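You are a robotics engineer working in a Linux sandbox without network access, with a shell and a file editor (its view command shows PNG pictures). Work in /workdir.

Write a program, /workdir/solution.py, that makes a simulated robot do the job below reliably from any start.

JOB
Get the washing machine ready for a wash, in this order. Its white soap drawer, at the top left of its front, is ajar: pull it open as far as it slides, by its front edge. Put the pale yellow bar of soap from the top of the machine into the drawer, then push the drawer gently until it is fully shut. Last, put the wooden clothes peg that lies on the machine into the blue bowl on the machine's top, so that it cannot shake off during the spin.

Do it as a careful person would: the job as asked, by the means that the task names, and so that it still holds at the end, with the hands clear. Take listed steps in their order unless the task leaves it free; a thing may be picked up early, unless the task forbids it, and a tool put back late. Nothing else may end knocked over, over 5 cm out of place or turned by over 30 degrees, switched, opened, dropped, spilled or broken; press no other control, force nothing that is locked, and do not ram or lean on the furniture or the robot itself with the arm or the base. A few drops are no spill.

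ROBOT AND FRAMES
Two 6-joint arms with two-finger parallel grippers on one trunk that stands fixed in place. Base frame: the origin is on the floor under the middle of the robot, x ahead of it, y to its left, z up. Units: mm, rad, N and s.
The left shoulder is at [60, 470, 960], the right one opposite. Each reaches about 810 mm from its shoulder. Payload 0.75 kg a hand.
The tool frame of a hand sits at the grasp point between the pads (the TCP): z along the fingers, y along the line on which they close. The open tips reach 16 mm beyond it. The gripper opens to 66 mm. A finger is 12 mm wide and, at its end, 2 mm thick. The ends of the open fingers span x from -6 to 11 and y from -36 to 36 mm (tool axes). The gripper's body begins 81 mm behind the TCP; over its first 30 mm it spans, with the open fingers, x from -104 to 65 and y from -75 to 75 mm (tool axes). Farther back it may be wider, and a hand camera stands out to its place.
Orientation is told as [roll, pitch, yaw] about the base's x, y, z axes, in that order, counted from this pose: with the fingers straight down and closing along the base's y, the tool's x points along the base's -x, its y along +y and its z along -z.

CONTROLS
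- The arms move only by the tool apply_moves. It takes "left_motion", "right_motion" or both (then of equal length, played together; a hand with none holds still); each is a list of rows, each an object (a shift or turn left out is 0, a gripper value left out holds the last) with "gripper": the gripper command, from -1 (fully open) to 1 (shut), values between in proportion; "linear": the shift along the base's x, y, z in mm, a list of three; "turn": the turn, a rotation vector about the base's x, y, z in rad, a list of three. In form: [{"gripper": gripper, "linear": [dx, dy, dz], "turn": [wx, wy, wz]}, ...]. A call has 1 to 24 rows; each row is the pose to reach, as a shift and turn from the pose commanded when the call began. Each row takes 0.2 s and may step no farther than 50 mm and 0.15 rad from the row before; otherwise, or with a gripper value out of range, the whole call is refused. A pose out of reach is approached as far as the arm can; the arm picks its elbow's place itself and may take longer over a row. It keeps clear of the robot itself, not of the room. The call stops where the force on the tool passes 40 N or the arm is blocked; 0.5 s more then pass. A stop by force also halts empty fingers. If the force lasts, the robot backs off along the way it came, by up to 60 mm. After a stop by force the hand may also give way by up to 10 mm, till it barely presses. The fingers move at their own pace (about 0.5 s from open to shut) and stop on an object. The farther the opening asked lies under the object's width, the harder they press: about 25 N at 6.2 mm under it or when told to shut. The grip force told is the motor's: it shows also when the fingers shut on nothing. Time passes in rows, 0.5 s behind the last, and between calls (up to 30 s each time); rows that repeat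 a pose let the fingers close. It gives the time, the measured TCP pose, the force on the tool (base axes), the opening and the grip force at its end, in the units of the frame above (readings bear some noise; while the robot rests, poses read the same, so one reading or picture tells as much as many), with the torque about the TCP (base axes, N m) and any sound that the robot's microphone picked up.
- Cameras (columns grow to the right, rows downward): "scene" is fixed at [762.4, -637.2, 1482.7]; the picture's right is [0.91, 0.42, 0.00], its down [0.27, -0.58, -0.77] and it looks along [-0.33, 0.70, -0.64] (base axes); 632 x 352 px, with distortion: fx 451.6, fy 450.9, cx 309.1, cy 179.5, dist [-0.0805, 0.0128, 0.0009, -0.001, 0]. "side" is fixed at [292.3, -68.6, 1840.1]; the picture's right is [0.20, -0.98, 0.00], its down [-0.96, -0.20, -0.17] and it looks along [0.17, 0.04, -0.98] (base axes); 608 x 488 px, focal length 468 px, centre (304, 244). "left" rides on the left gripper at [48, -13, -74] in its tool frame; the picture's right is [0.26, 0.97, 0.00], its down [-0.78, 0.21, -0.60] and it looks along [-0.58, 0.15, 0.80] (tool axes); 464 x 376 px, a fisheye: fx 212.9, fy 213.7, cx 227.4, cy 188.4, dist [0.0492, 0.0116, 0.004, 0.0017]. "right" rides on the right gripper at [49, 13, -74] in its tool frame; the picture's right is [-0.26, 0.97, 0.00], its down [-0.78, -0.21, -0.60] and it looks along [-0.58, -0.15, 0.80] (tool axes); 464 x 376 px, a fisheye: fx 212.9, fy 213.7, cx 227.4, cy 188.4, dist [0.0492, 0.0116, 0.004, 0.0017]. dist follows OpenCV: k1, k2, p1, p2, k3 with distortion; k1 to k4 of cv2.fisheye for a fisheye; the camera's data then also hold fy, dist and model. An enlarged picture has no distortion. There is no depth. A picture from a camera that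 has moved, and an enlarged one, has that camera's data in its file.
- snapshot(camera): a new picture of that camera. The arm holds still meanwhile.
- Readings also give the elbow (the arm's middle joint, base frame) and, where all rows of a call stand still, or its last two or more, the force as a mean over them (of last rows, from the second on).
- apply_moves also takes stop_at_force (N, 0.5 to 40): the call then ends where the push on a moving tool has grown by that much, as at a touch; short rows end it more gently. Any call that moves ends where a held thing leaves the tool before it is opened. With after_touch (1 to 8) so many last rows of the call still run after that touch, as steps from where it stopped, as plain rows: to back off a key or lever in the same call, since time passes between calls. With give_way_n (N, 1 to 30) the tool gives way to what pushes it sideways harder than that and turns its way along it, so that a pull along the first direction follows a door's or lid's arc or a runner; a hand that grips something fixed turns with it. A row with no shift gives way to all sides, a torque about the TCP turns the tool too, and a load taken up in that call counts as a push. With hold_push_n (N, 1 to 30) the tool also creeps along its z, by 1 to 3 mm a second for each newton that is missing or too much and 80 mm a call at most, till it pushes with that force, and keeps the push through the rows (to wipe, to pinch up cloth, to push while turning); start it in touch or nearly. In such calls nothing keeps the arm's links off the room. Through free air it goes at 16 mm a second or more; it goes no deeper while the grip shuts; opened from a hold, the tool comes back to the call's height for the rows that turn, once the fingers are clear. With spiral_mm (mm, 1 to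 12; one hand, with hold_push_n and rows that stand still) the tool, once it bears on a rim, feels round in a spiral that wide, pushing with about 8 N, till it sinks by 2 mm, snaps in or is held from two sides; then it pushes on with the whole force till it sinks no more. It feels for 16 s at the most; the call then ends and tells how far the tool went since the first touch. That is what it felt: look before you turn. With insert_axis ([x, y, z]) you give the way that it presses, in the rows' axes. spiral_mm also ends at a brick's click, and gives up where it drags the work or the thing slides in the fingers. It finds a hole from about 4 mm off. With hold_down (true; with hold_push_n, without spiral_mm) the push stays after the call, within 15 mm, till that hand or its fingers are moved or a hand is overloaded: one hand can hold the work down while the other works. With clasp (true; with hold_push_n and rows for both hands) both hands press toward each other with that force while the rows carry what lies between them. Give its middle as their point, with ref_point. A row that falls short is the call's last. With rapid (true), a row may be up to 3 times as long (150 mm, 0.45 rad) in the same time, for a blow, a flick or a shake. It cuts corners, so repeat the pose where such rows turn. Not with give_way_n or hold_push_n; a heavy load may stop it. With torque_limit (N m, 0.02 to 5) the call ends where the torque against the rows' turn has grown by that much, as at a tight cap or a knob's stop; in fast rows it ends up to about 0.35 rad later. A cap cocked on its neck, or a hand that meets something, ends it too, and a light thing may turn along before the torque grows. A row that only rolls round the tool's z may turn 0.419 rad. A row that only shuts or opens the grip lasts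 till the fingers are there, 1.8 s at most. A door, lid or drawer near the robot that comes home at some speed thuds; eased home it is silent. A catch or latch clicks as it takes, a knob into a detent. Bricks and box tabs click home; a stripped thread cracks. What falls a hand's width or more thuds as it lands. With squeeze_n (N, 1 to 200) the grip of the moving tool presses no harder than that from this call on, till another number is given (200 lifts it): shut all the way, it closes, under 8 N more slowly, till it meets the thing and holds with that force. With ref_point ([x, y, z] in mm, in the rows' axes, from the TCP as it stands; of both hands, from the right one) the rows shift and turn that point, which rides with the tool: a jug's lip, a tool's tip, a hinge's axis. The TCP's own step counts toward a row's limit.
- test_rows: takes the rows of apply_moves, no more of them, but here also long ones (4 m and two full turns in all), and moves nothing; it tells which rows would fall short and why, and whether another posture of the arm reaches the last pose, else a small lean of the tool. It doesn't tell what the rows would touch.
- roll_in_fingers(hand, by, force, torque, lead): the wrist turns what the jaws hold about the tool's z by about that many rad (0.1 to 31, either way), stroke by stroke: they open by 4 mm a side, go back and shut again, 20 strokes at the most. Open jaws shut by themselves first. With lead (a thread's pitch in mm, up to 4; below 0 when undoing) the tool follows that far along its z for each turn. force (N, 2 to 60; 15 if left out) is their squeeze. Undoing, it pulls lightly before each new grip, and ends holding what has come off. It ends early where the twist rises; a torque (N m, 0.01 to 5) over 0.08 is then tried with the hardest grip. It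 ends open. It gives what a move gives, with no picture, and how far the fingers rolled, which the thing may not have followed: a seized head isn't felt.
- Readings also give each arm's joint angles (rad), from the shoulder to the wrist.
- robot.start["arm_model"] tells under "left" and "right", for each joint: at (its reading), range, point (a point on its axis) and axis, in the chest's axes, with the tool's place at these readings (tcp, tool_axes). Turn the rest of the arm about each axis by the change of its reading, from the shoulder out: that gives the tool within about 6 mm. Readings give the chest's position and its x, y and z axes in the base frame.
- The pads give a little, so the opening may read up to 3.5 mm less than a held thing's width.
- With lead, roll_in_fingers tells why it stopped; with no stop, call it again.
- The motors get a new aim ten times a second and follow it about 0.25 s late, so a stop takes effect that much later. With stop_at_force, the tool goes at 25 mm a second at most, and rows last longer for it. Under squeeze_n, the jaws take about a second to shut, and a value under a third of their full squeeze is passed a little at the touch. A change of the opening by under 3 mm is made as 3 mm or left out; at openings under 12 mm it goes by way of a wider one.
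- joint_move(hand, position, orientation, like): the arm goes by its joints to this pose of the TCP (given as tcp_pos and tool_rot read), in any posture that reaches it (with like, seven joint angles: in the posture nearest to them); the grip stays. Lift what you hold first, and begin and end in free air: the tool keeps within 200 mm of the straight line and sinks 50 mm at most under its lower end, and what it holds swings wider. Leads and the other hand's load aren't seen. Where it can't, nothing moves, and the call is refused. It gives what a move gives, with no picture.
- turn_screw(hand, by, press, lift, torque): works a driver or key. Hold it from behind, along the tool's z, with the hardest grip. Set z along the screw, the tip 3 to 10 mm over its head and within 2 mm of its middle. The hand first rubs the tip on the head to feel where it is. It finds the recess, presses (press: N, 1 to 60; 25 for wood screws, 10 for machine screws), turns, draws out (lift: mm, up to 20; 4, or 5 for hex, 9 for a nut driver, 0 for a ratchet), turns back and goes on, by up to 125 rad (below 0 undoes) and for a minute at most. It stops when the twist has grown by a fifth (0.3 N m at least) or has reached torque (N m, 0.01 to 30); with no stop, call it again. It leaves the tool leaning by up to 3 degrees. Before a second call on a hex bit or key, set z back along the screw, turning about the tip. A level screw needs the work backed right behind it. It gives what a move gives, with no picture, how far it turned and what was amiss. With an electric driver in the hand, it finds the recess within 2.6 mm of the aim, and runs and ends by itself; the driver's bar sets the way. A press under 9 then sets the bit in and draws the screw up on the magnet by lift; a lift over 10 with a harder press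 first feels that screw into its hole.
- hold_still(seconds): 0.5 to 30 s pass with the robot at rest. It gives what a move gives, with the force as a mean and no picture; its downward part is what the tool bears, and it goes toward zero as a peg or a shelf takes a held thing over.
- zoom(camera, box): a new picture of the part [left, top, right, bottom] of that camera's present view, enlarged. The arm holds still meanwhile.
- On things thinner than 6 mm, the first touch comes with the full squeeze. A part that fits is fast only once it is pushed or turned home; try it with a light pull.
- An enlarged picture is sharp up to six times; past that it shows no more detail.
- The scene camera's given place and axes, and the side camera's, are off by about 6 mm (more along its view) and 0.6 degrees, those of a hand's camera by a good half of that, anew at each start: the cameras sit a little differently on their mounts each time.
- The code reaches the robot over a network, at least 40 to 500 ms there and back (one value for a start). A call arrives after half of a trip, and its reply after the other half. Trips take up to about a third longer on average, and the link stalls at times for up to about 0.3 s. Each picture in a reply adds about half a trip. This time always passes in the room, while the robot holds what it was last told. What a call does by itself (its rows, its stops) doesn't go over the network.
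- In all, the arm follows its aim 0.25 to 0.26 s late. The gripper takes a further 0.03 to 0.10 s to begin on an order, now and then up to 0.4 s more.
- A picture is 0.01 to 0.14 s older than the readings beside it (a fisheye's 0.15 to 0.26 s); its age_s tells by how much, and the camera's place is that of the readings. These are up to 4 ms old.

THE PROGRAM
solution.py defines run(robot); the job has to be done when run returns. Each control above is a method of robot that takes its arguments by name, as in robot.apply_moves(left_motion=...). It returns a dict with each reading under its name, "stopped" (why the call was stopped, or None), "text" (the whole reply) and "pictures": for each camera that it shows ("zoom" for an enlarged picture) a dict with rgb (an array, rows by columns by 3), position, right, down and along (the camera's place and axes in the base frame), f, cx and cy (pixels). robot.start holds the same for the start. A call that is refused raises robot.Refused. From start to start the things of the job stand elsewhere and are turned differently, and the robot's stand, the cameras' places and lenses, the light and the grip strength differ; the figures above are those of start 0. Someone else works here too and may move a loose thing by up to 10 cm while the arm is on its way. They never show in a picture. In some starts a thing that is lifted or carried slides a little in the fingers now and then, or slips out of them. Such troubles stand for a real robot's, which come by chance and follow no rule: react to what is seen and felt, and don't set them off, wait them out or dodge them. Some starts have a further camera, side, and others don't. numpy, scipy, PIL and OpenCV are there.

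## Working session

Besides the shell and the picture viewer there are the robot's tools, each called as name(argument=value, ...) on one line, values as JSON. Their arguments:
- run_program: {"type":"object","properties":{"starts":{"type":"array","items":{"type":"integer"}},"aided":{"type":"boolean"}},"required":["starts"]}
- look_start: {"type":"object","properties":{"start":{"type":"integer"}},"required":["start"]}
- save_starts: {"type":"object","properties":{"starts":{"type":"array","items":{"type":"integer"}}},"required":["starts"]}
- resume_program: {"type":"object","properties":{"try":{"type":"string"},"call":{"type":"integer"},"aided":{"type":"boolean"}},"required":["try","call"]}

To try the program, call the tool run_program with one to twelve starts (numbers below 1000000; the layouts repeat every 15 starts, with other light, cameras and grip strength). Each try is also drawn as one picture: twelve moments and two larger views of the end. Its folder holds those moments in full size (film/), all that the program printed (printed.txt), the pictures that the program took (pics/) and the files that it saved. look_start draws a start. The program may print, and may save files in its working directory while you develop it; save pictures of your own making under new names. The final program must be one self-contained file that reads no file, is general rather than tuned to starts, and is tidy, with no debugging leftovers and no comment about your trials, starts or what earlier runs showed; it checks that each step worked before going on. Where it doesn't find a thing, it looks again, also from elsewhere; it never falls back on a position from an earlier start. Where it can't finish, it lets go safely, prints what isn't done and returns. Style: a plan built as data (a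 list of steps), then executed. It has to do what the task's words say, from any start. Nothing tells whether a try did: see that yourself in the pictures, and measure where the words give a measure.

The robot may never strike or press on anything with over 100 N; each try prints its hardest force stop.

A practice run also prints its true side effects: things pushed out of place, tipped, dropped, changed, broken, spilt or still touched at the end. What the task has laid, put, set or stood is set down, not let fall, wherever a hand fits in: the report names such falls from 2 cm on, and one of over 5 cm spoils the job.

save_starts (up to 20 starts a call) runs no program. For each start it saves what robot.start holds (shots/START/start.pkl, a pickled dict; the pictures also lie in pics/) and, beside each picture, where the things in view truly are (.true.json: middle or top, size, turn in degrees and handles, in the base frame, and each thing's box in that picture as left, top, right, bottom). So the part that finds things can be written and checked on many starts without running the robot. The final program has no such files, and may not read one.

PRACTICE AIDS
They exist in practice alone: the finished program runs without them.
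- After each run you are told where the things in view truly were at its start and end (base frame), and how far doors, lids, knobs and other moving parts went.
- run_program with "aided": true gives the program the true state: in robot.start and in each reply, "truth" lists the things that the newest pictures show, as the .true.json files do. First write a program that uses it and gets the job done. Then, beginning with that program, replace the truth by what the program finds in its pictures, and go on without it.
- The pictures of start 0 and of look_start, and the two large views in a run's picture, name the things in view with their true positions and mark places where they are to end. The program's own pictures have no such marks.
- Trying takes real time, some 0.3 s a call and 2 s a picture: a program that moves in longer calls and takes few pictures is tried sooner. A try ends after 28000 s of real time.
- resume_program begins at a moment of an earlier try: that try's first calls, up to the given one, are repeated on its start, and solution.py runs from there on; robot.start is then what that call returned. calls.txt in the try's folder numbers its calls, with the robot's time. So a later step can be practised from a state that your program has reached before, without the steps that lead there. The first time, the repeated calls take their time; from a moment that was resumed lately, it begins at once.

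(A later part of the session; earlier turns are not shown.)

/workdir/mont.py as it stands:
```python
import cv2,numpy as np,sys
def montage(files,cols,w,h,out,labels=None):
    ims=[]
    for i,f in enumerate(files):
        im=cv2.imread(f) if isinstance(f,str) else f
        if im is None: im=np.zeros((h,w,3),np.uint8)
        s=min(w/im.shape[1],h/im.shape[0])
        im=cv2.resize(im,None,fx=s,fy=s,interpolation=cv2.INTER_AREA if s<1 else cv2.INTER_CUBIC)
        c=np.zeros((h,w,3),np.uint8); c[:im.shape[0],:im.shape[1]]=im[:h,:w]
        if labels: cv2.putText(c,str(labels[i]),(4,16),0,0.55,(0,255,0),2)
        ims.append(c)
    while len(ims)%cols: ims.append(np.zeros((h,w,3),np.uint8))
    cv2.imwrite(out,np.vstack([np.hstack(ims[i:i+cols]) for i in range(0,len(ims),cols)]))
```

View /workdir/view/scene.png

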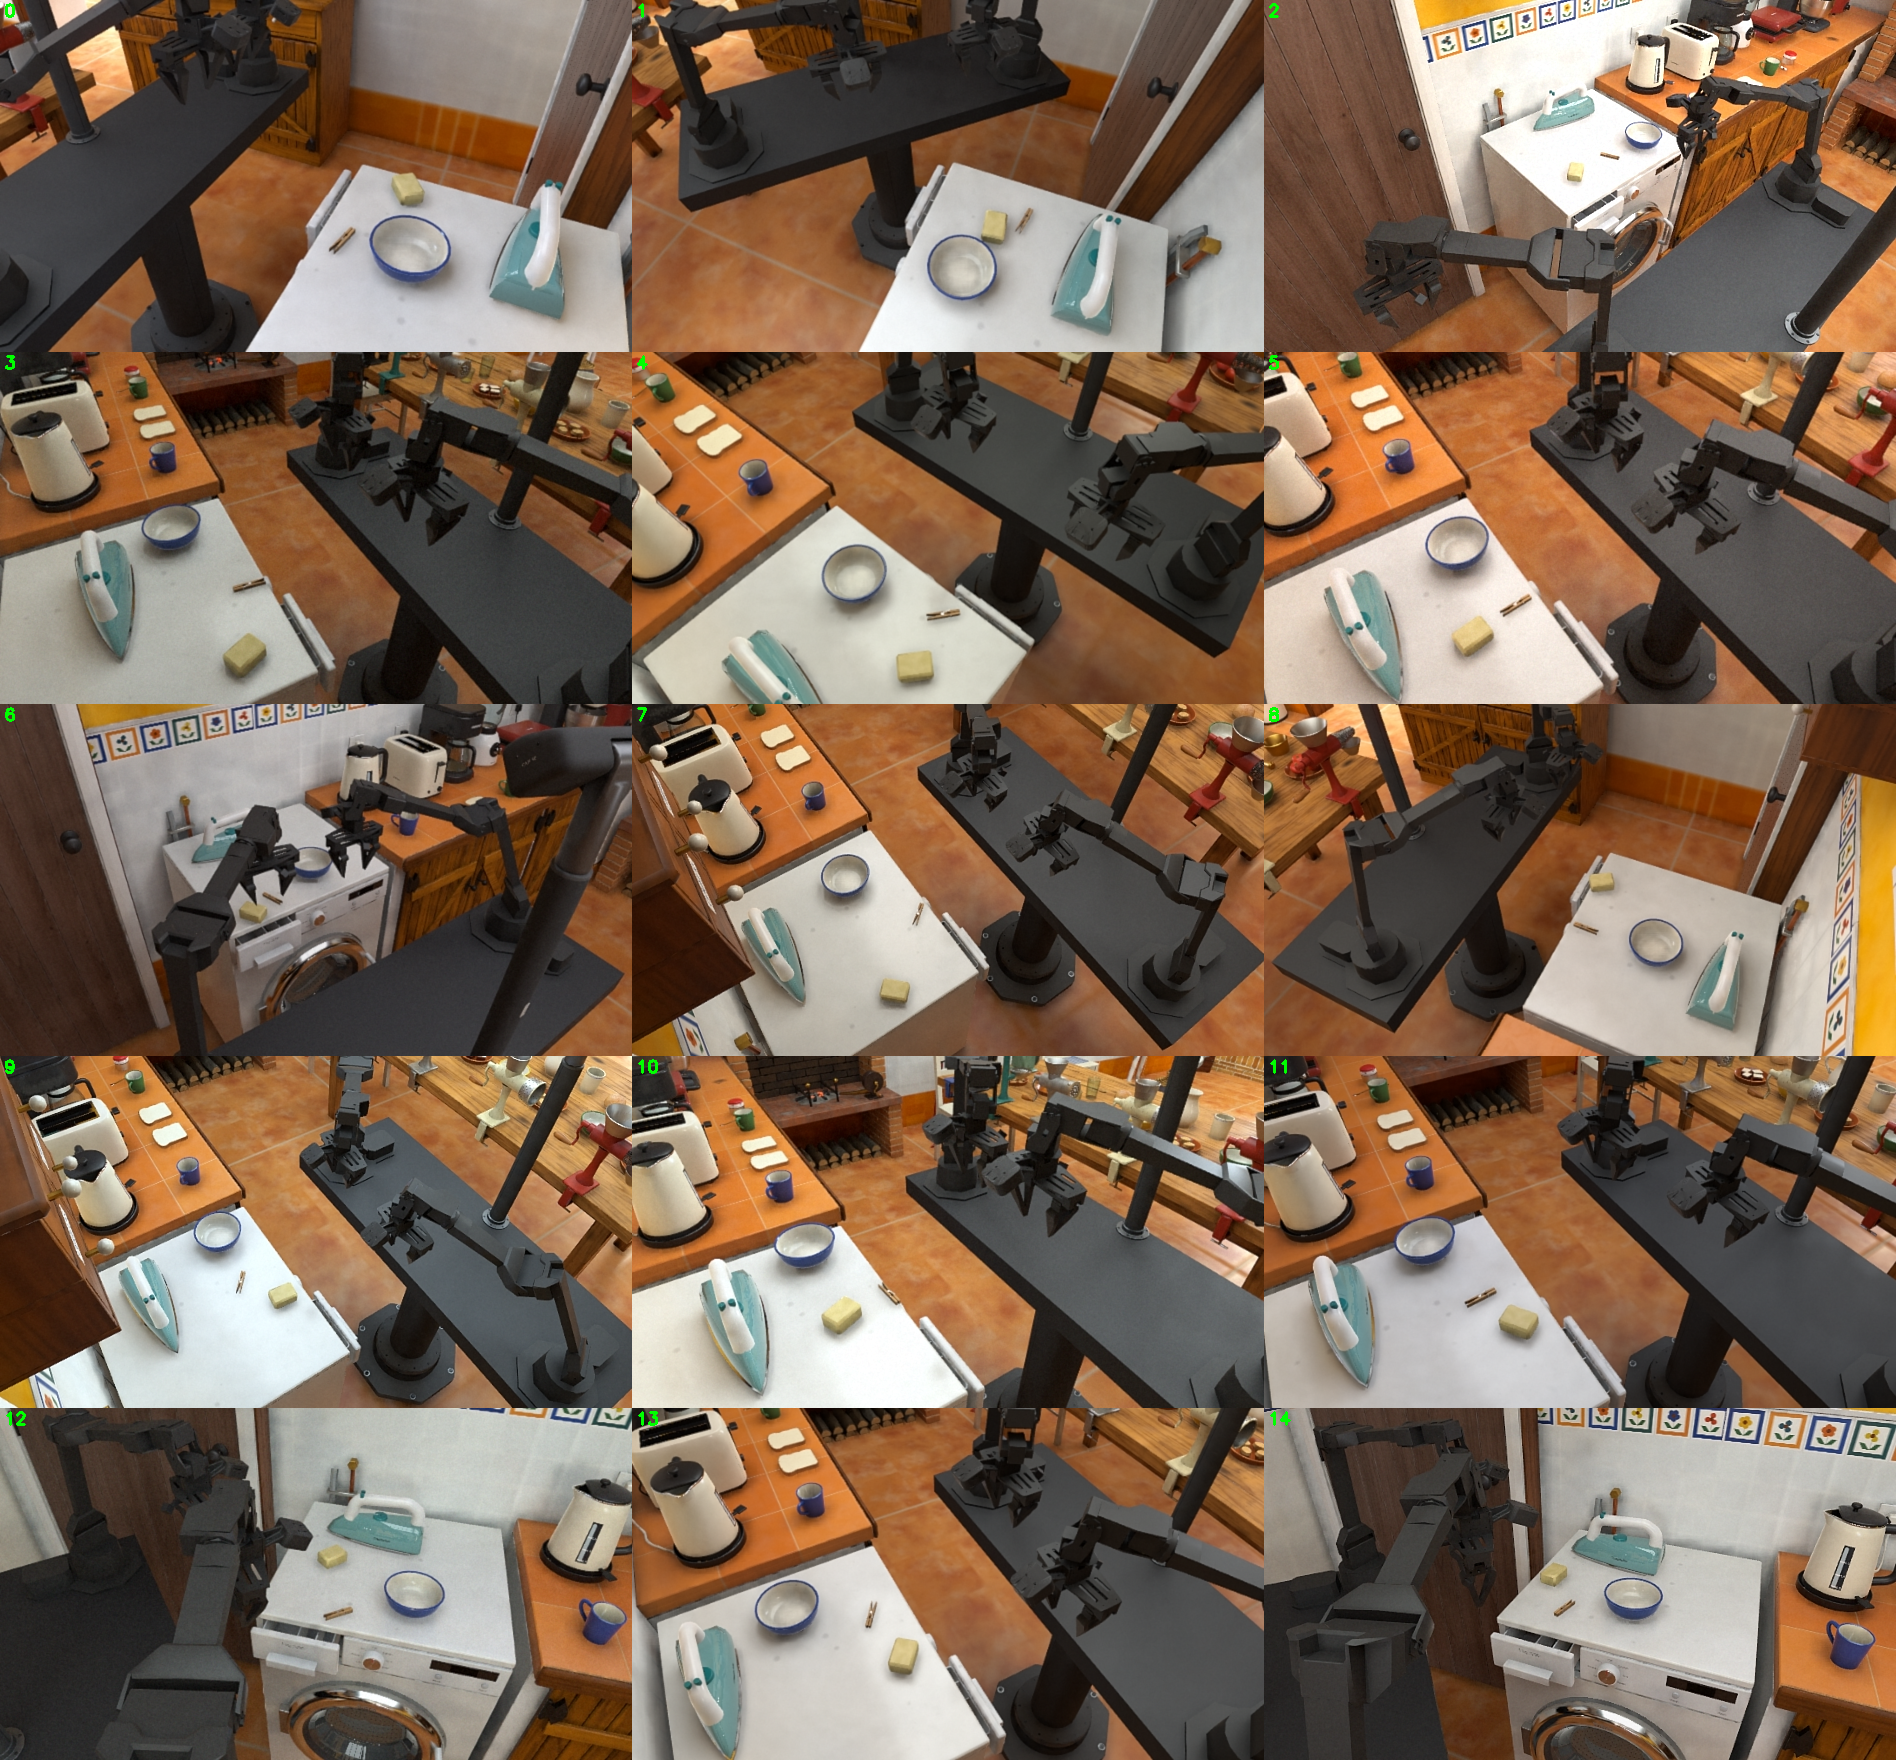

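View /workdir/view/side.png

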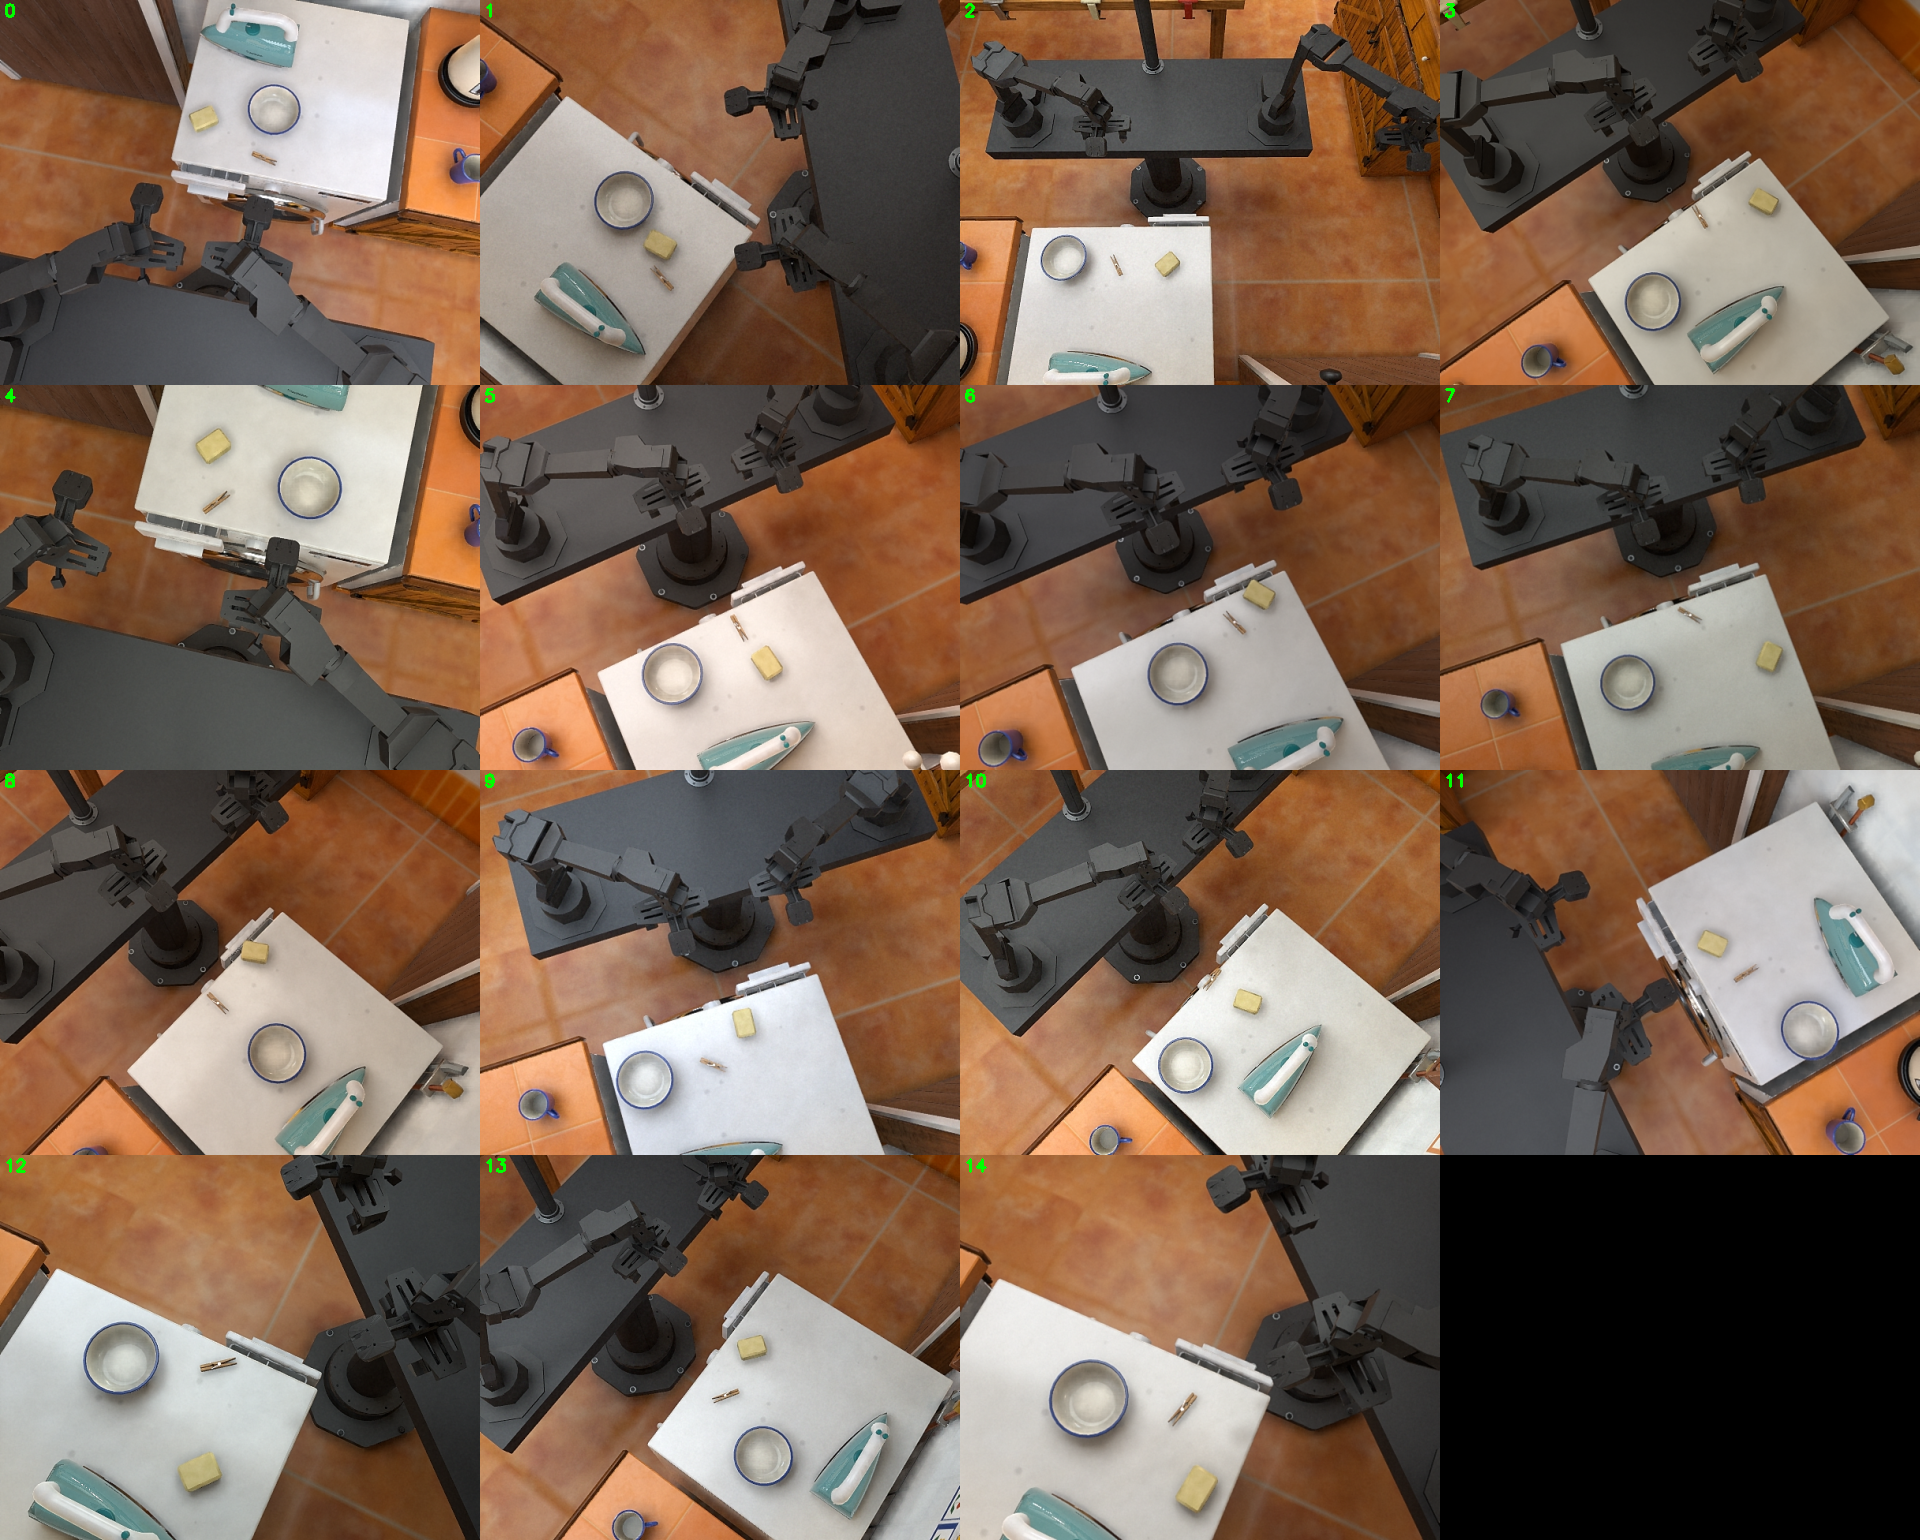

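View /workdir/view/left.png

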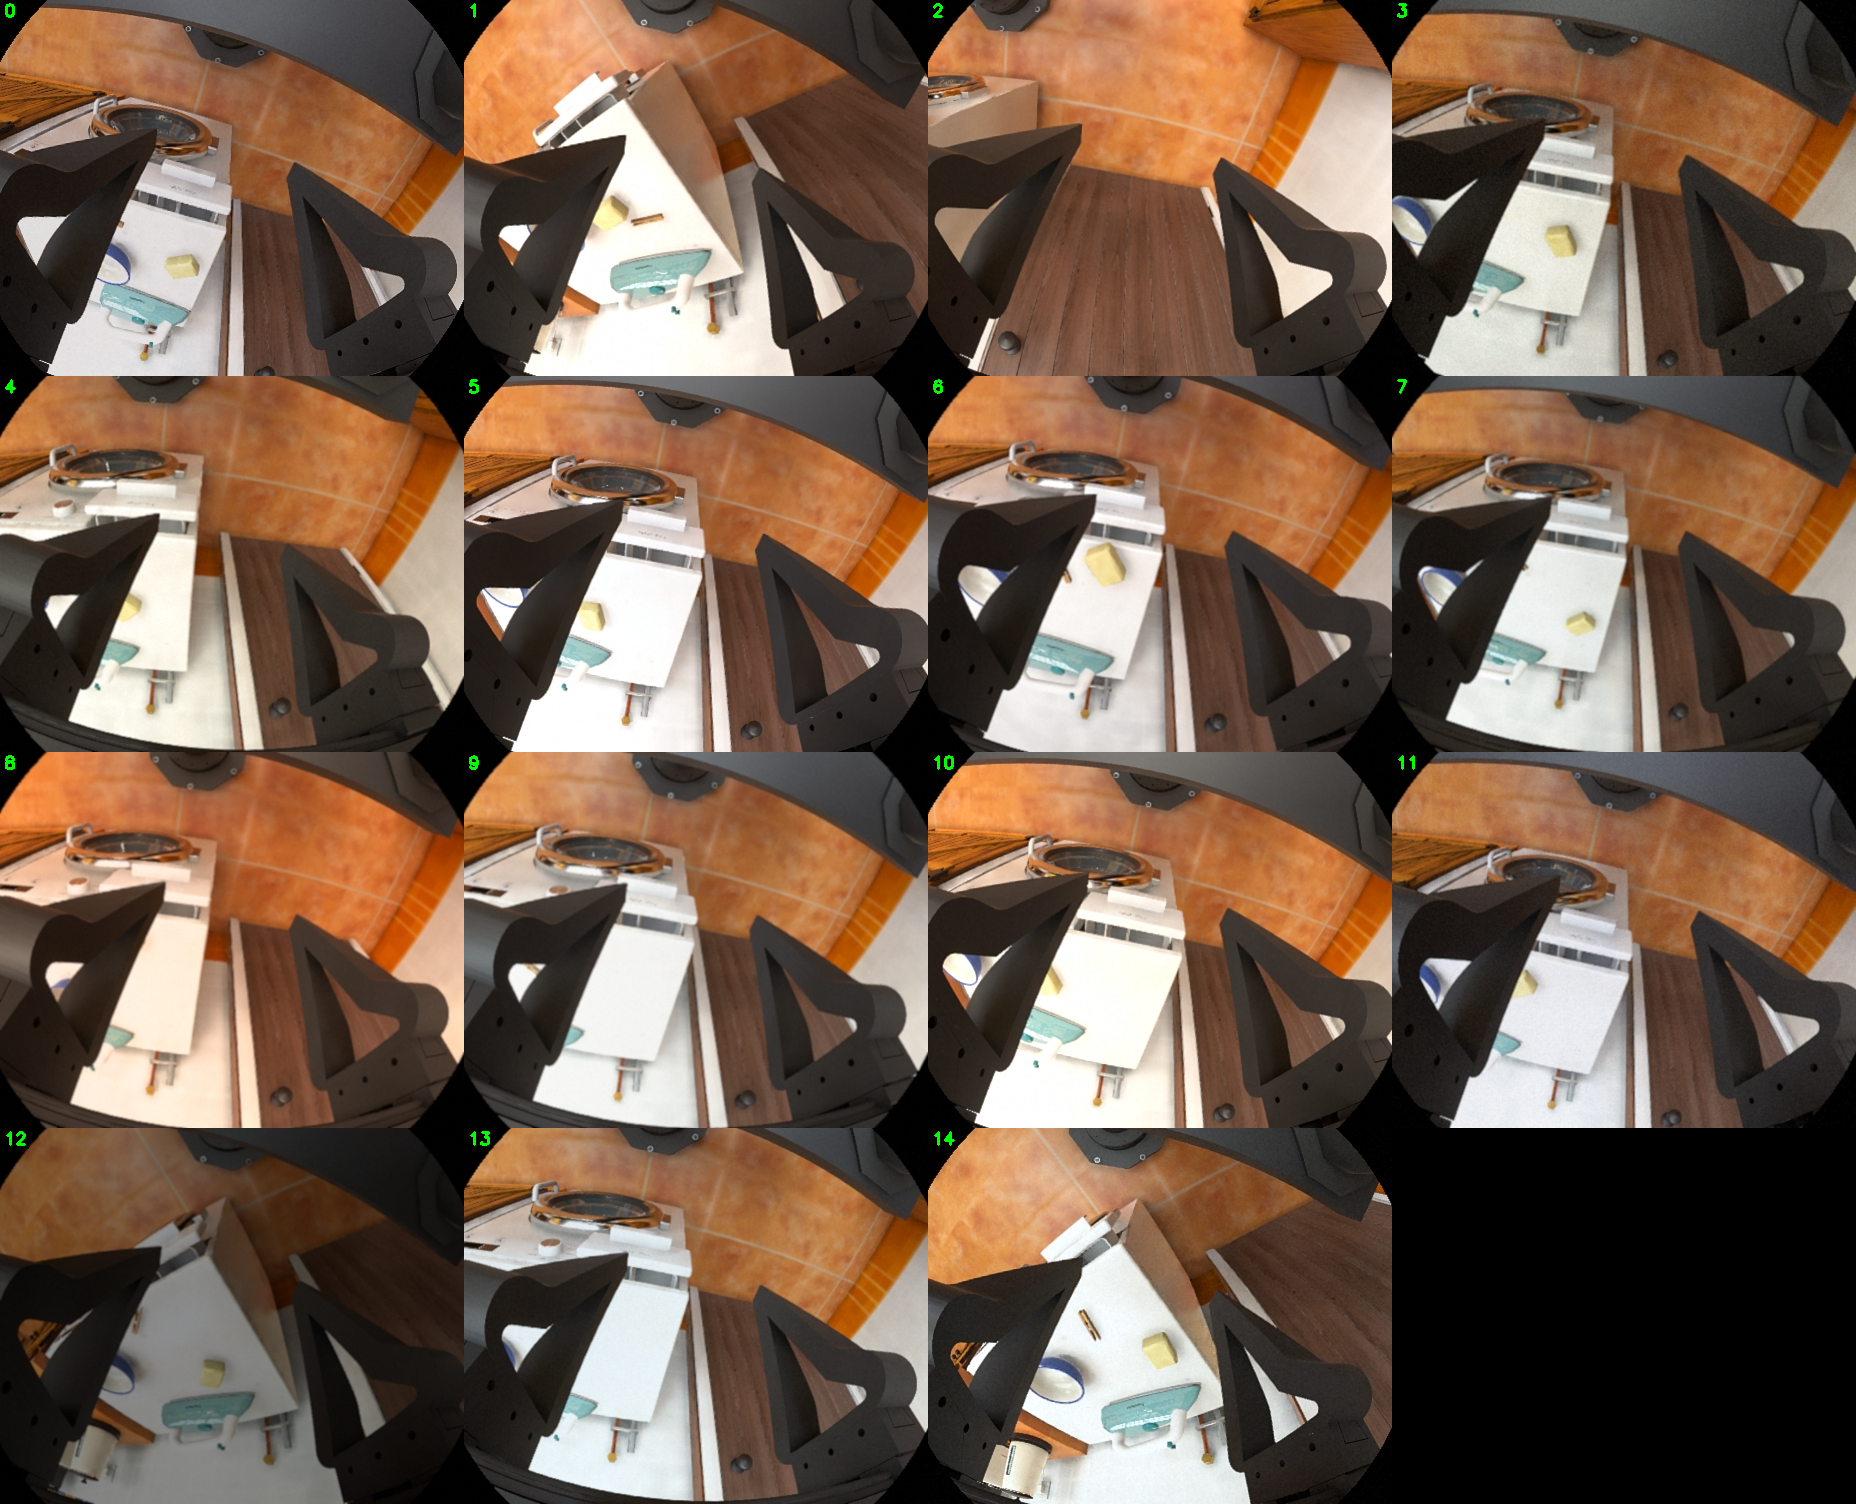

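look_start(start=14)

```text
t: 0.0
left_tcp_pos: [298.7, 190.2, 1089.6]
left_tool_rot: [0.01, 0.007, -0.002]
left_force: [0.0, -1.3, 0.3]
left_torque: [0.03, 0.02, 0.02]
left_opening: 65.9
left_grasp_force: 0.1
left_joint angles: [0.864, 0.042, 0.0, 1.421, 0.0, 1.691, 0.862]
left_elbow: [107.1, 415.1, 1257.0]
right_tcp_pos: [282.1, -65.5, 1089.0]
right_tool_rot: [-0.009, 0.005, 0.002]
right_force: [0.3, -1.2, 0.0]
right_torque: [0.01, -0.02, 0.0]
right_opening: 65.9
right_grasp_force: 0.0
right_joint angles: [1.068, 0.408, 0.0, 0.902, 0.0, 1.841, 1.066]
right_elbow: [143.9, -318.1, 1212.0]
chest position: [0.1, -0.0, 960.0]
chest axes: [[1.0, 0.0, 0.0], [0.0, 1.0, 0.0], [0.0, 0.0, 1.0]]
pictures: runs/002_start14/pics/000_scene.png, runs/002_start14/pics/000_right.png, runs/002_start14/pics/000_left.png, runs/002_start14/pics/000_side.png
```

save_starts(starts=[20,21,22,23,24,25,26,27,28,29,30,31,32,33,34,35,36,37,38,39])

```text
shots/20: start.pkl, pics/000_scene.true.json, pics/000_right.true.json, pics/000_left.true.json, pics/000_side.true.json
shots/21: start.pkl, pics/000_scene.true.json, pics/000_right.true.json, pics/000_left.true.json, pics/000_side.true.json
shots/22: start.pkl, pics/000_scene.true.json, pics/000_right.true.json, pics/000_left.true.json, pics/000_side.true.json
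shots/23: start.pkl, pics/000_scene.true.json, pics/000_right.true.json, pics/000_left.true.json, pics/000_side.true.json
shots/24: start.pkl, pics/000_scene.true.json, pics/000_right.true.json, pics/000_left.true.json, pics/000_side.true.json
shots/25: start.pkl, pics/000_scene.true.json, pics/000_right.true.json, pics/000_left.true.json, pics/000_side.true.json
shots/26: start.pkl, pics/000_scene.true.json, pics/000_right.true.json, pics/000_left.true.json, pics/000_side.true.json
shots/27: start.pkl, pics/000_scene.true.json, pics/000_right.true.json, pics/000_left.true.json, pics/000_side.true.json
shots/28: start.pkl, pics/000_scene.true.json, pics/000_right.true.json, pics/000_left.true.json, pics/000_side.true.json
shots/29: start.pkl, pics/000_scene.true.json, pics/000_right.true.json, pics/000_left.true.json, pics/000_side.true.json
shots/30: start.pkl, pics/000_scene.true.json, pics/000_right.true.json, pics/000_left.true.json, pics/000_side.true.json
shots/31: start.pkl, pics/000_scene.true.json, pics/000_right.true.json, pics/000_left.true.json, pics/000_side.true.json
shots/32: start.pkl, pics/000_scene.true.json, pics/000_right.true.json, pics/000_left.true.json, pics/000_side.true.json
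shots/33: start.pkl, pics/000_scene.true.json, pics/000_right.true.json, pics/000_left.true.json, pics/000_side.true.json
shots/34: start.pkl, pics/000_scene.true.json, pics/000_right.true.json, pics/000_left.true.json, pics/000_side.true.json
shots/35: start.pkl, pics/000_scene.true.json, pics/000_right.true.json, pics/000_left.true.json, pics/000_side.true.json
shots/36: start.pkl, pics/000_scene.true.json, pics/000_right.true.json, pics/000_left.true.json, pics/000_side.true.json
shots/37: start.pkl, pics/000_scene.true.json, pics/000_right.true.json, pics/000_left.true.json, pics/000_side.true.json
shots/38: start.pkl, pics/000_scene.true.json, pics/000_right.true.json, pics/000_left.true.json, pics/000_side.true.json
shots/39: start.pkl, pics/000_scene.true.json, pics/000_right.true.json, pics/000_left.true.json, pics/000_side.true.json
```

```bash
cd /workdir; cat > solution.py <<'E'
import numpy as np, cv2, pickle, time, os, sys
def run(robot):
    print(sys.version, os.getcwd(), [m for m in dir(robot) if not m.startswith('_')])
    st=robot.start
    print(st.keys())
    print(st.get('truth'))
    for cam in ('scene','side'):
        p=st['pictures'][cam]
        th={t['name']:t for t in st['truth']}
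        for name,half in (('washing machine soap drawer',60),('home-made soap bar',30),('clothes peg',30)):
            c=np.array(th[name]['handles'][0] if 'handles' in th[name] else th[name]['centre'],float)
            d=c-p['position']
            u=p['f']*(d@p['right'])/(d@p['along'])+p['cx']; v=p['f']*(d@p['down'])/(d@p['along'])+p['cy']
            if 'drawer' in name: v-=10
            t=time.time()
            r=robot.zoom(camera=cam,box=[int(u-half*1.3),int(v-half),int(u+half*1.3),int(v+half)])
            z=r['pictures']['zoom']
            print(cam,name,u,v,time.time()-t,r['t'] if 't' in r else None,list(r.keys()),{k:(v if k!='rgb' else v.shape) for k,v in z.items()})
    print(r['text'])
    r=robot.apply_moves(left_motion=[{'linear':[0,0,10],'gripper':1}])
    print(r['text'], list(r['pictures']))
    r=robot.test_rows(left_motion=[{'linear':[700,0,10]}])
    print(r)
E
```

```text
(no output)
```

run_program(starts=[14,0], aided=true)

```text
start 14: the program ran to its end; ended at 4 s after 8 calls; force stops 0; side effects: none; picture: runs/004_start14/film.png
truly, at the start (base frame, mm): washing machine soap drawer middle [461.0, 115.0, 770.0], slid to 40.0 (shut 0.0, open 200.0); home-made soap bar middle [544.0, 276.0, 867.0], turned -143.0 degrees; clothes peg middle [518.0, 132.0, 855.0], turned -150.0 degrees; bowl middle [670.0, 62.0, 877.0], turned -146.0 degrees; washing machine program dial middle [552.0, -49.0, 776.0], turned to -0.0 degrees (shut 0.0, open 315.0)
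truly, at the end (base frame, mm): washing machine soap drawer middle [461.0, 115.0, 770.0], slid to 40.0 (shut 0.0, open 200.0); home-made soap bar middle [544.0, 276.0, 867.0], turned -143.0 degrees; clothes peg middle [518.0, 132.0, 855.0], turned -150.0 degrees; bowl middle [670.0, 62.0, 877.0], turned -146.0 degrees; washing machine program dial middle [552.0, -49.0, 776.0], turned to -0.0 degrees (shut 0.0, open 315.0)
truly, parts that move: washing machine soap drawer slides from 0 (shut) to 200 (open) mm: 40 at the start, 40 to 40 on the way, 40 at the end; washing machine program dial turns from 0 (shut) to 315 (open) degrees: -0 at the start, -0 to -0 on the way, -0 at the end
]), 'f': 4901.5, 'cx': 327.4, 'cy': -1151.3, 'age_s': 0.065, 'rgb': (488, 608, 3)}
side clothes peg 283.2807543899063 321.7978527592302 0.8824338912963867 None ['stopped', 'text', '7.80 times; it has an f, cx and cy of its own', 'truth', 'pictures'] {'position': array([ 545. ,  289.4, 1773.5]), 'right': array([-0.9352,  0.354 ,  0.    ]), 'down': array([ 0.339 ,  0.8956, -0.288 ]), 'along': array([-0.102 , -0.2693, -0.9576]), 'f': 4901.5, 'cx': 467.7, 'cy': -356.2, 'age_s': 0.094, 'rgb': (488, 608, 3)}
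7.80 times; it has an f, cx and cy of its own
t: 3.5
left_tcp_pos: [297.8, 191.1, 1097.9]
left_tool_rot: [0.01, 0.008, -0.002]
left_force: [-8.2, 11.1, -11.7]
left_torque: [-0.24, -0.22, -0.05]
left_opening: 0.0
left_grasp_force: 25.1
left_joint angles: [0.866, 0.042, 0.0, 1.393, 0.0, 1.721, 0.862]
left_elbow: [107.1, 415.1, 1257.0]
right_tcp_pos: [282.0, -65.3, 1089.0]
right_tool_rot: [-0.009, 0.005, 0.002]
right_force: [0.0, 1.1, 0.4]
right_torque: [-0.22, 0.03, -0.04]
right_opening: 65.9
right_grasp_force: 0.1
right_joint angles: [1.068, 0.408, 0.0, 0.902, 0.002, 1.841, 1.066]
right_elbow: [143.9, -318.1, 1212.0]
left joints allow a turn about the tool's z of: [3.84, -2.094]
chest position: [0.1, -0.0, 960.0]
chest axes: [[1.0, 0.0, 0.0], [0.0, 1.0, 0.0], [0.0, 0.0, 1.0]] []
{'stopped': None, 'text': 'left hand would fall short: row 1 (row 1: the arm is stretched; short by 527.0 mm and 0.0 rad; no clear posture reaches the last pose from here)', 'left hand would fall short': 'row 1 (row 1: the arm is stretched; short by 527.0 mm and 0.0 rad; no clear posture reaches the last pose from here)', 'truth': [{'name': 'washing machine soap drawer', 'centre': [461.0, 115.0, 770.0], 'handles': [[383.0, 44.0, 751.0]], 'moves': 'slides', 'axis': [-0.71, -0.71, 0.0], 'now': 40.0, 'shut_open': [0.0, 200.0]}, {'name': 'home-made soap bar', 'centre': [544.0, 276.0, 867.0], 'size': [70.0, 50.0, 35.0], 'yaw': -143.0, 'tilt': 0, 'foot_top_z': [850.0, 885.0]}, {'name': 'clothes peg', 'centre': [518.0, 132.0, 855.0], 'size': [72.0, 12.0, 10.0], 'yaw': -150.0, 'tilt': 0, 'foot_top_z': [850.0, 860.0]}, {'name': 'bowl', 'centre': [670.0, 62.0, 877.0], 'size': [140.0, 140.0, 53.0], 'yaw': -146.0, 'tilt': 0, 'foot_top_z': [850.0, 903.0]}, {'name': 'washing machine program dial', 'centre': [552.0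, -49.0, 776.0], 'handles': [[551.0, -50.0, 776.0]], 'moves': 'turns', 'axis': [0.71, 0.71, 0.0], 'pivot': [559.0, -42.0, 776.0], 'now': -0.0, 'shut_open': [0.0, 315.0]}], 'pictures': {}}

start 0: the program ran to its end; ended at 4 s after 8 calls; force stops 0; side effects: none; picture: runs/004_start0/film.png
truly, at the start (base frame, mm): washing machine soap drawer middle [557.0, 56.0, 770.0], slid to 40.0 (shut 0.0, open 200.0); home-made soap bar middle [643.0, 101.0, 867.0], turned -54.0 degrees; clothes peg middle [569.0, -83.0, 855.0], turned 77.0 degrees; bowl middle [694.0, -84.0, 877.0], turned -35.0 degrees; washing machine program dial middle [506.0, -125.0, 776.0], turned to -0.0 degrees (shut 0.0, open 315.0)
truly, at the end (base frame, mm): washing machine soap drawer middle [557.0, 56.0, 770.0], slid to 40.0 (shut 0.0, open 200.0); home-made soap bar middle [643.0, 101.0, 867.0], turned -54.0 degrees; clothes peg middle [569.0, -83.0, 855.0], turned 77.0 degrees; bowl middle [694.0, -84.0, 877.0], turned -35.0 degrees; washing machine program dial middle [506.0, -125.0, 776.0], turned to -0.0 degrees (shut 0.0, open 315.0)
truly, parts that move: washing machine soap drawer slides from 0 (shut) to 200 (open) mm: 40 at the start, 40 to 40 on the way, 40 at the end; washing machine program dial turns from 0 (shut) to 315 (open) degrees: -0 at the start, -0 to -0 on the way, -0 at the end
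cy': 976.7, 'age_s': 0.036, 'rgb': (488, 608, 3)}
side clothes peg 336.35167514217886 201.07835939066337 0.8464059829711914 None ['stopped', 'text', '7.79 times; it has an f, cx and cy of its own', 'truth', 'pictures'] {'position': array([ 292.3,  -68.6, 1840.1]), 'right': array([ 0.2028, -0.9792,  0.    ]), 'down': array([-0.9644, -0.1998, -0.1734]), 'along': array([ 0.1698,  0.0352, -0.9848]), 'f': 3650.7, 'cx': 54.6, 'cy': 579.2, 'age_s': 0.024, 'rgb': (488, 608, 3)}
7.79 times; it has an f, cx and cy of its own
t: 3.5
left_tcp_pos: [272.1, 100.1, 1099.9]
left_tool_rot: [0.005, 0.002, 0.0]
left_force: [-7.9, 13.2, -12.6]
left_torque: [-0.32, -0.28, 0.01]
left_opening: 0.0
left_grasp_force: 19.4
left_joint angles: [1.051, 0.258, 0.0, 1.094, 0.0, 1.794, 1.049]
left_elbow: [127.0, 352.9, 1234.9]
right_tcp_pos: [278.2, -82.1, 1114.4]
right_tool_rot: [-0.012, 0.005, 0.002]
right_force: [-2.1, -3.8, -3.4]
right_torque: [0.26, -0.07, 0.03]
right_opening: 66.0
right_grasp_force: 0.1
right_joint angles: [1.058, 0.368, 0.0, 0.878, 0.0, 1.909, 1.056]
right_elbow: [139.8, -328.0, 1218.9]
left joints allow a turn about the tool's z of: [4.014, -1.92]
chest position: [0.1, -0.2, 959.9]
chest axes: [[1.0, 0.0, 0.0], [0.0, 1.0, 0.0], [0.0, 0.0, 1.0]] []
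{'stopped': None, 'text': 'left hand would fall short: row 1 (row 1: joint 5 at its end (1 is at the shoulder); short by 576.0 mm and 0.0 rad; no clear posture reaches the last pose from here)', 'left hand would fall short': 'row 1 (row 1: joint 5 at its end (1 is at the shoulder); short by 576.0 mm and 0.0 rad; no clear posture reaches the last pose from here)', 'truth': [{'name': 'washing machine soap drawer', 'centre': [557.0, 56.0, 770.0], 'handles': [[452.0, 60.0, 751.0]], 'moves': 'slides', 'axis': [-1.0, 0.0, 0.0], 'now': 40.0, 'shut_open': [0.0, 200.0]}, {'name': 'home-made soap bar', 'centre': [643.0, 101.0, 867.0], 'size': [70.0, 50.0, 35.0], 'yaw': -54.0, 'tilt': 0, 'foot_top_z': [850.0, 885.0]}, {'name': 'clothes peg', 'centre': [569.0, -83.0, 855.0], 'size': [72.0, 12.0, 10.0], 'yaw': 77.0, 'tilt': 0, 'foot_top_z': [850.0, 860.0]}, {'name': 'bowl', 'centre': [694.0, -84.0, 877.0], 'size': [140.0, 140.0, 53.0], 'yaw': -35.0, 'tilt': 0, 'foot_top_z': [850.0, 903.0]}, {'name': 'washing machine program dial', 'centre': [506.0, -125.0, 776.0], 'handles': [[504.0, -125.0, 776.0]], 'moves': 'turns', 'axis': [1.0, 0.0, 0.0], 'pivot': [516.0, -125.0, 776.0], 'now': -0.0, 'shut_open': [0.0, 315.0]}], 'pictures': {}}
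```

```bash
cd /workdir; ls -R runs/004_start14; head -c 2500 runs/004_start14/printed.txt; cat runs/004_start14/calls.txt; python3 -c "
from mont import *
import glob
f=sorted(glob.glob('runs/004_start14/pics/*zoom*.png'))+sorted(glob.glob('runs/004_start0/pics/*zoom*.png'))
montage(f,3,632,488,'view/z.png')
"
```

```text
runs/004_start14:
calls.txt
film
film.png
pics
printed.txt
solution.py

runs/004_start14/film:
00_0s.png
01_0s.png
02_0s.png
03_0s.png
04_0s.png
05_0s.png
06_4s.png
07_4s.png
08_4s.png
09_4s.png
10_4s.png
11_4s.png

runs/004_start14/pics:
000_left.json
000_left.png
000_right.json
000_right.png
000_scene.json
000_scene.png
000_side.json
000_side.png
001_zoom.json
001_zoom.png
002_zoom.json
002_zoom.png
003_zoom.json
003_zoom.png
004_zoom.json
004_zoom.png
005_zoom.json
005_zoom.png
006_zoom.json
006_zoom.png
3.13.15 (main, Aug  5 2026, 12:25:43) [GCC 15.3.0] /workdir/runs/004_start14 ['Refused', 'start']
dict_keys(['stopped', 'text', 't', 'left_tcp_pos', 'left_tool_rot', 'left_force', 'left_torque', 'left_opening', 'left_grasp_force', 'left_joint angles', 'left_elbow', 'right_tcp_pos', 'right_tool_rot', 'right_force', 'right_torque', 'right_opening', 'right_grasp_force', 'right_joint angles', 'right_elbow', 'chest position', 'chest axes', 'truth', 'pictures', 'arm_model'])
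[{'name': 'washing machine soap drawer', 'centre': [461.0, 115.0, 770.0], 'handles': [[383.0, 44.0, 751.0]], 'moves': 'slides', 'axis': [-0.71, -0.71, 0.0], 'now': 40.0, 'shut_open': [0.0, 200.0]}, {'name': 'home-made soap bar', 'centre': [544.0, 276.0, 867.0], 'size': [70.0, 50.0, 35.0], 'yaw': -143.0, 'tilt': 0, 'foot_top_z': [850.0, 885.0]}, {'name': 'clothes peg', 'centre': [518.0, 132.0, 855.0], 'size': [72.0, 12.0, 10.0], 'yaw': -150.0, 'tilt': 0, 'foot_top_z': [850.0, 860.0]}, {'name': 'bowl', 'centre': [670.0, 62.0, 877.0], 'size': [140.0, 140.0, 53.0], 'yaw': -146.0, 'tilt': 0, 'foot_top_z': [850.0, 903.0]}, {'name': 'washing machine program dial', 'centre': [552.0, -49.0, 776.0], 'handles': [[551.0, -50.0, 776.0]], 'moves': 'turns', 'axis': [0.71, 0.71, 0.0], 'pivot': [559.0, -42.0, 776.0], 'now': -0.0, 'shut_open': [0.0, 315.0]}]
scene washing machine soap drawer 259.8964724960785 260.7410297952962 0.8010931015014648 None ['stopped', 'text', '2.87 times; it has an f, cx and cy of its own', 'truth', 'pictures'] {'position': array([ 204.9, -675.8, 1463.4]), 'right': array([ 0.9216, -0.3881,  0.    ]), 'down': array([-0.2064, -0.4902, -0.8468]), 'along': array([ 0.3286,  0.7805, -0.5318]), 'f': 1226.2, 'cx': 462.1, 'cy': -59.2, 'age_s': 0.094, 'rgb': (351, 632, 3)}
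scene home-made soap bar 288.3822679259854 168.01505410177037 0.8996214866638184 None ['stopped', 'text', '5.83 times; it has an f, cx and cy of its own', 'truth', 'pictures'] {'position': array([ 204.9, -675.8, 1463.4]), 'right': array([ 0.9216, -0.3881,  0.    ]), 'down': array([-0.2064, -0.4902, -0.8468]), 'along': array([ 0.3286,  0.7805, -0.5318]), 'f': 2488.0, 'cx': 439.2, 'cy': 243.0, 'age_s': 0.103, 'rgb': (351, 632, 3)}
scene clothes peg 299.0254731693519 201.53736685459396 0.9294931888580322 None ['stopped', 'text', '5.83 times; it has an f, cx and cy of its own', 'truth', 'pictures'] {'position': array([ 204.9, -675.8, 1463.4]), 'right': array([ 0.9216, -0.3881,  0.    ]), 'down': array([-0.2064, -0.4902, -0.8461 0.2 s zoom
2 0.6 s zoom
3 1.1 s zoom
4 1.5 s zoom
5 1.9 s zoom
6 2.4 s zoom
7 3.5 s apply_moves
8 3.8 s test_rows
```

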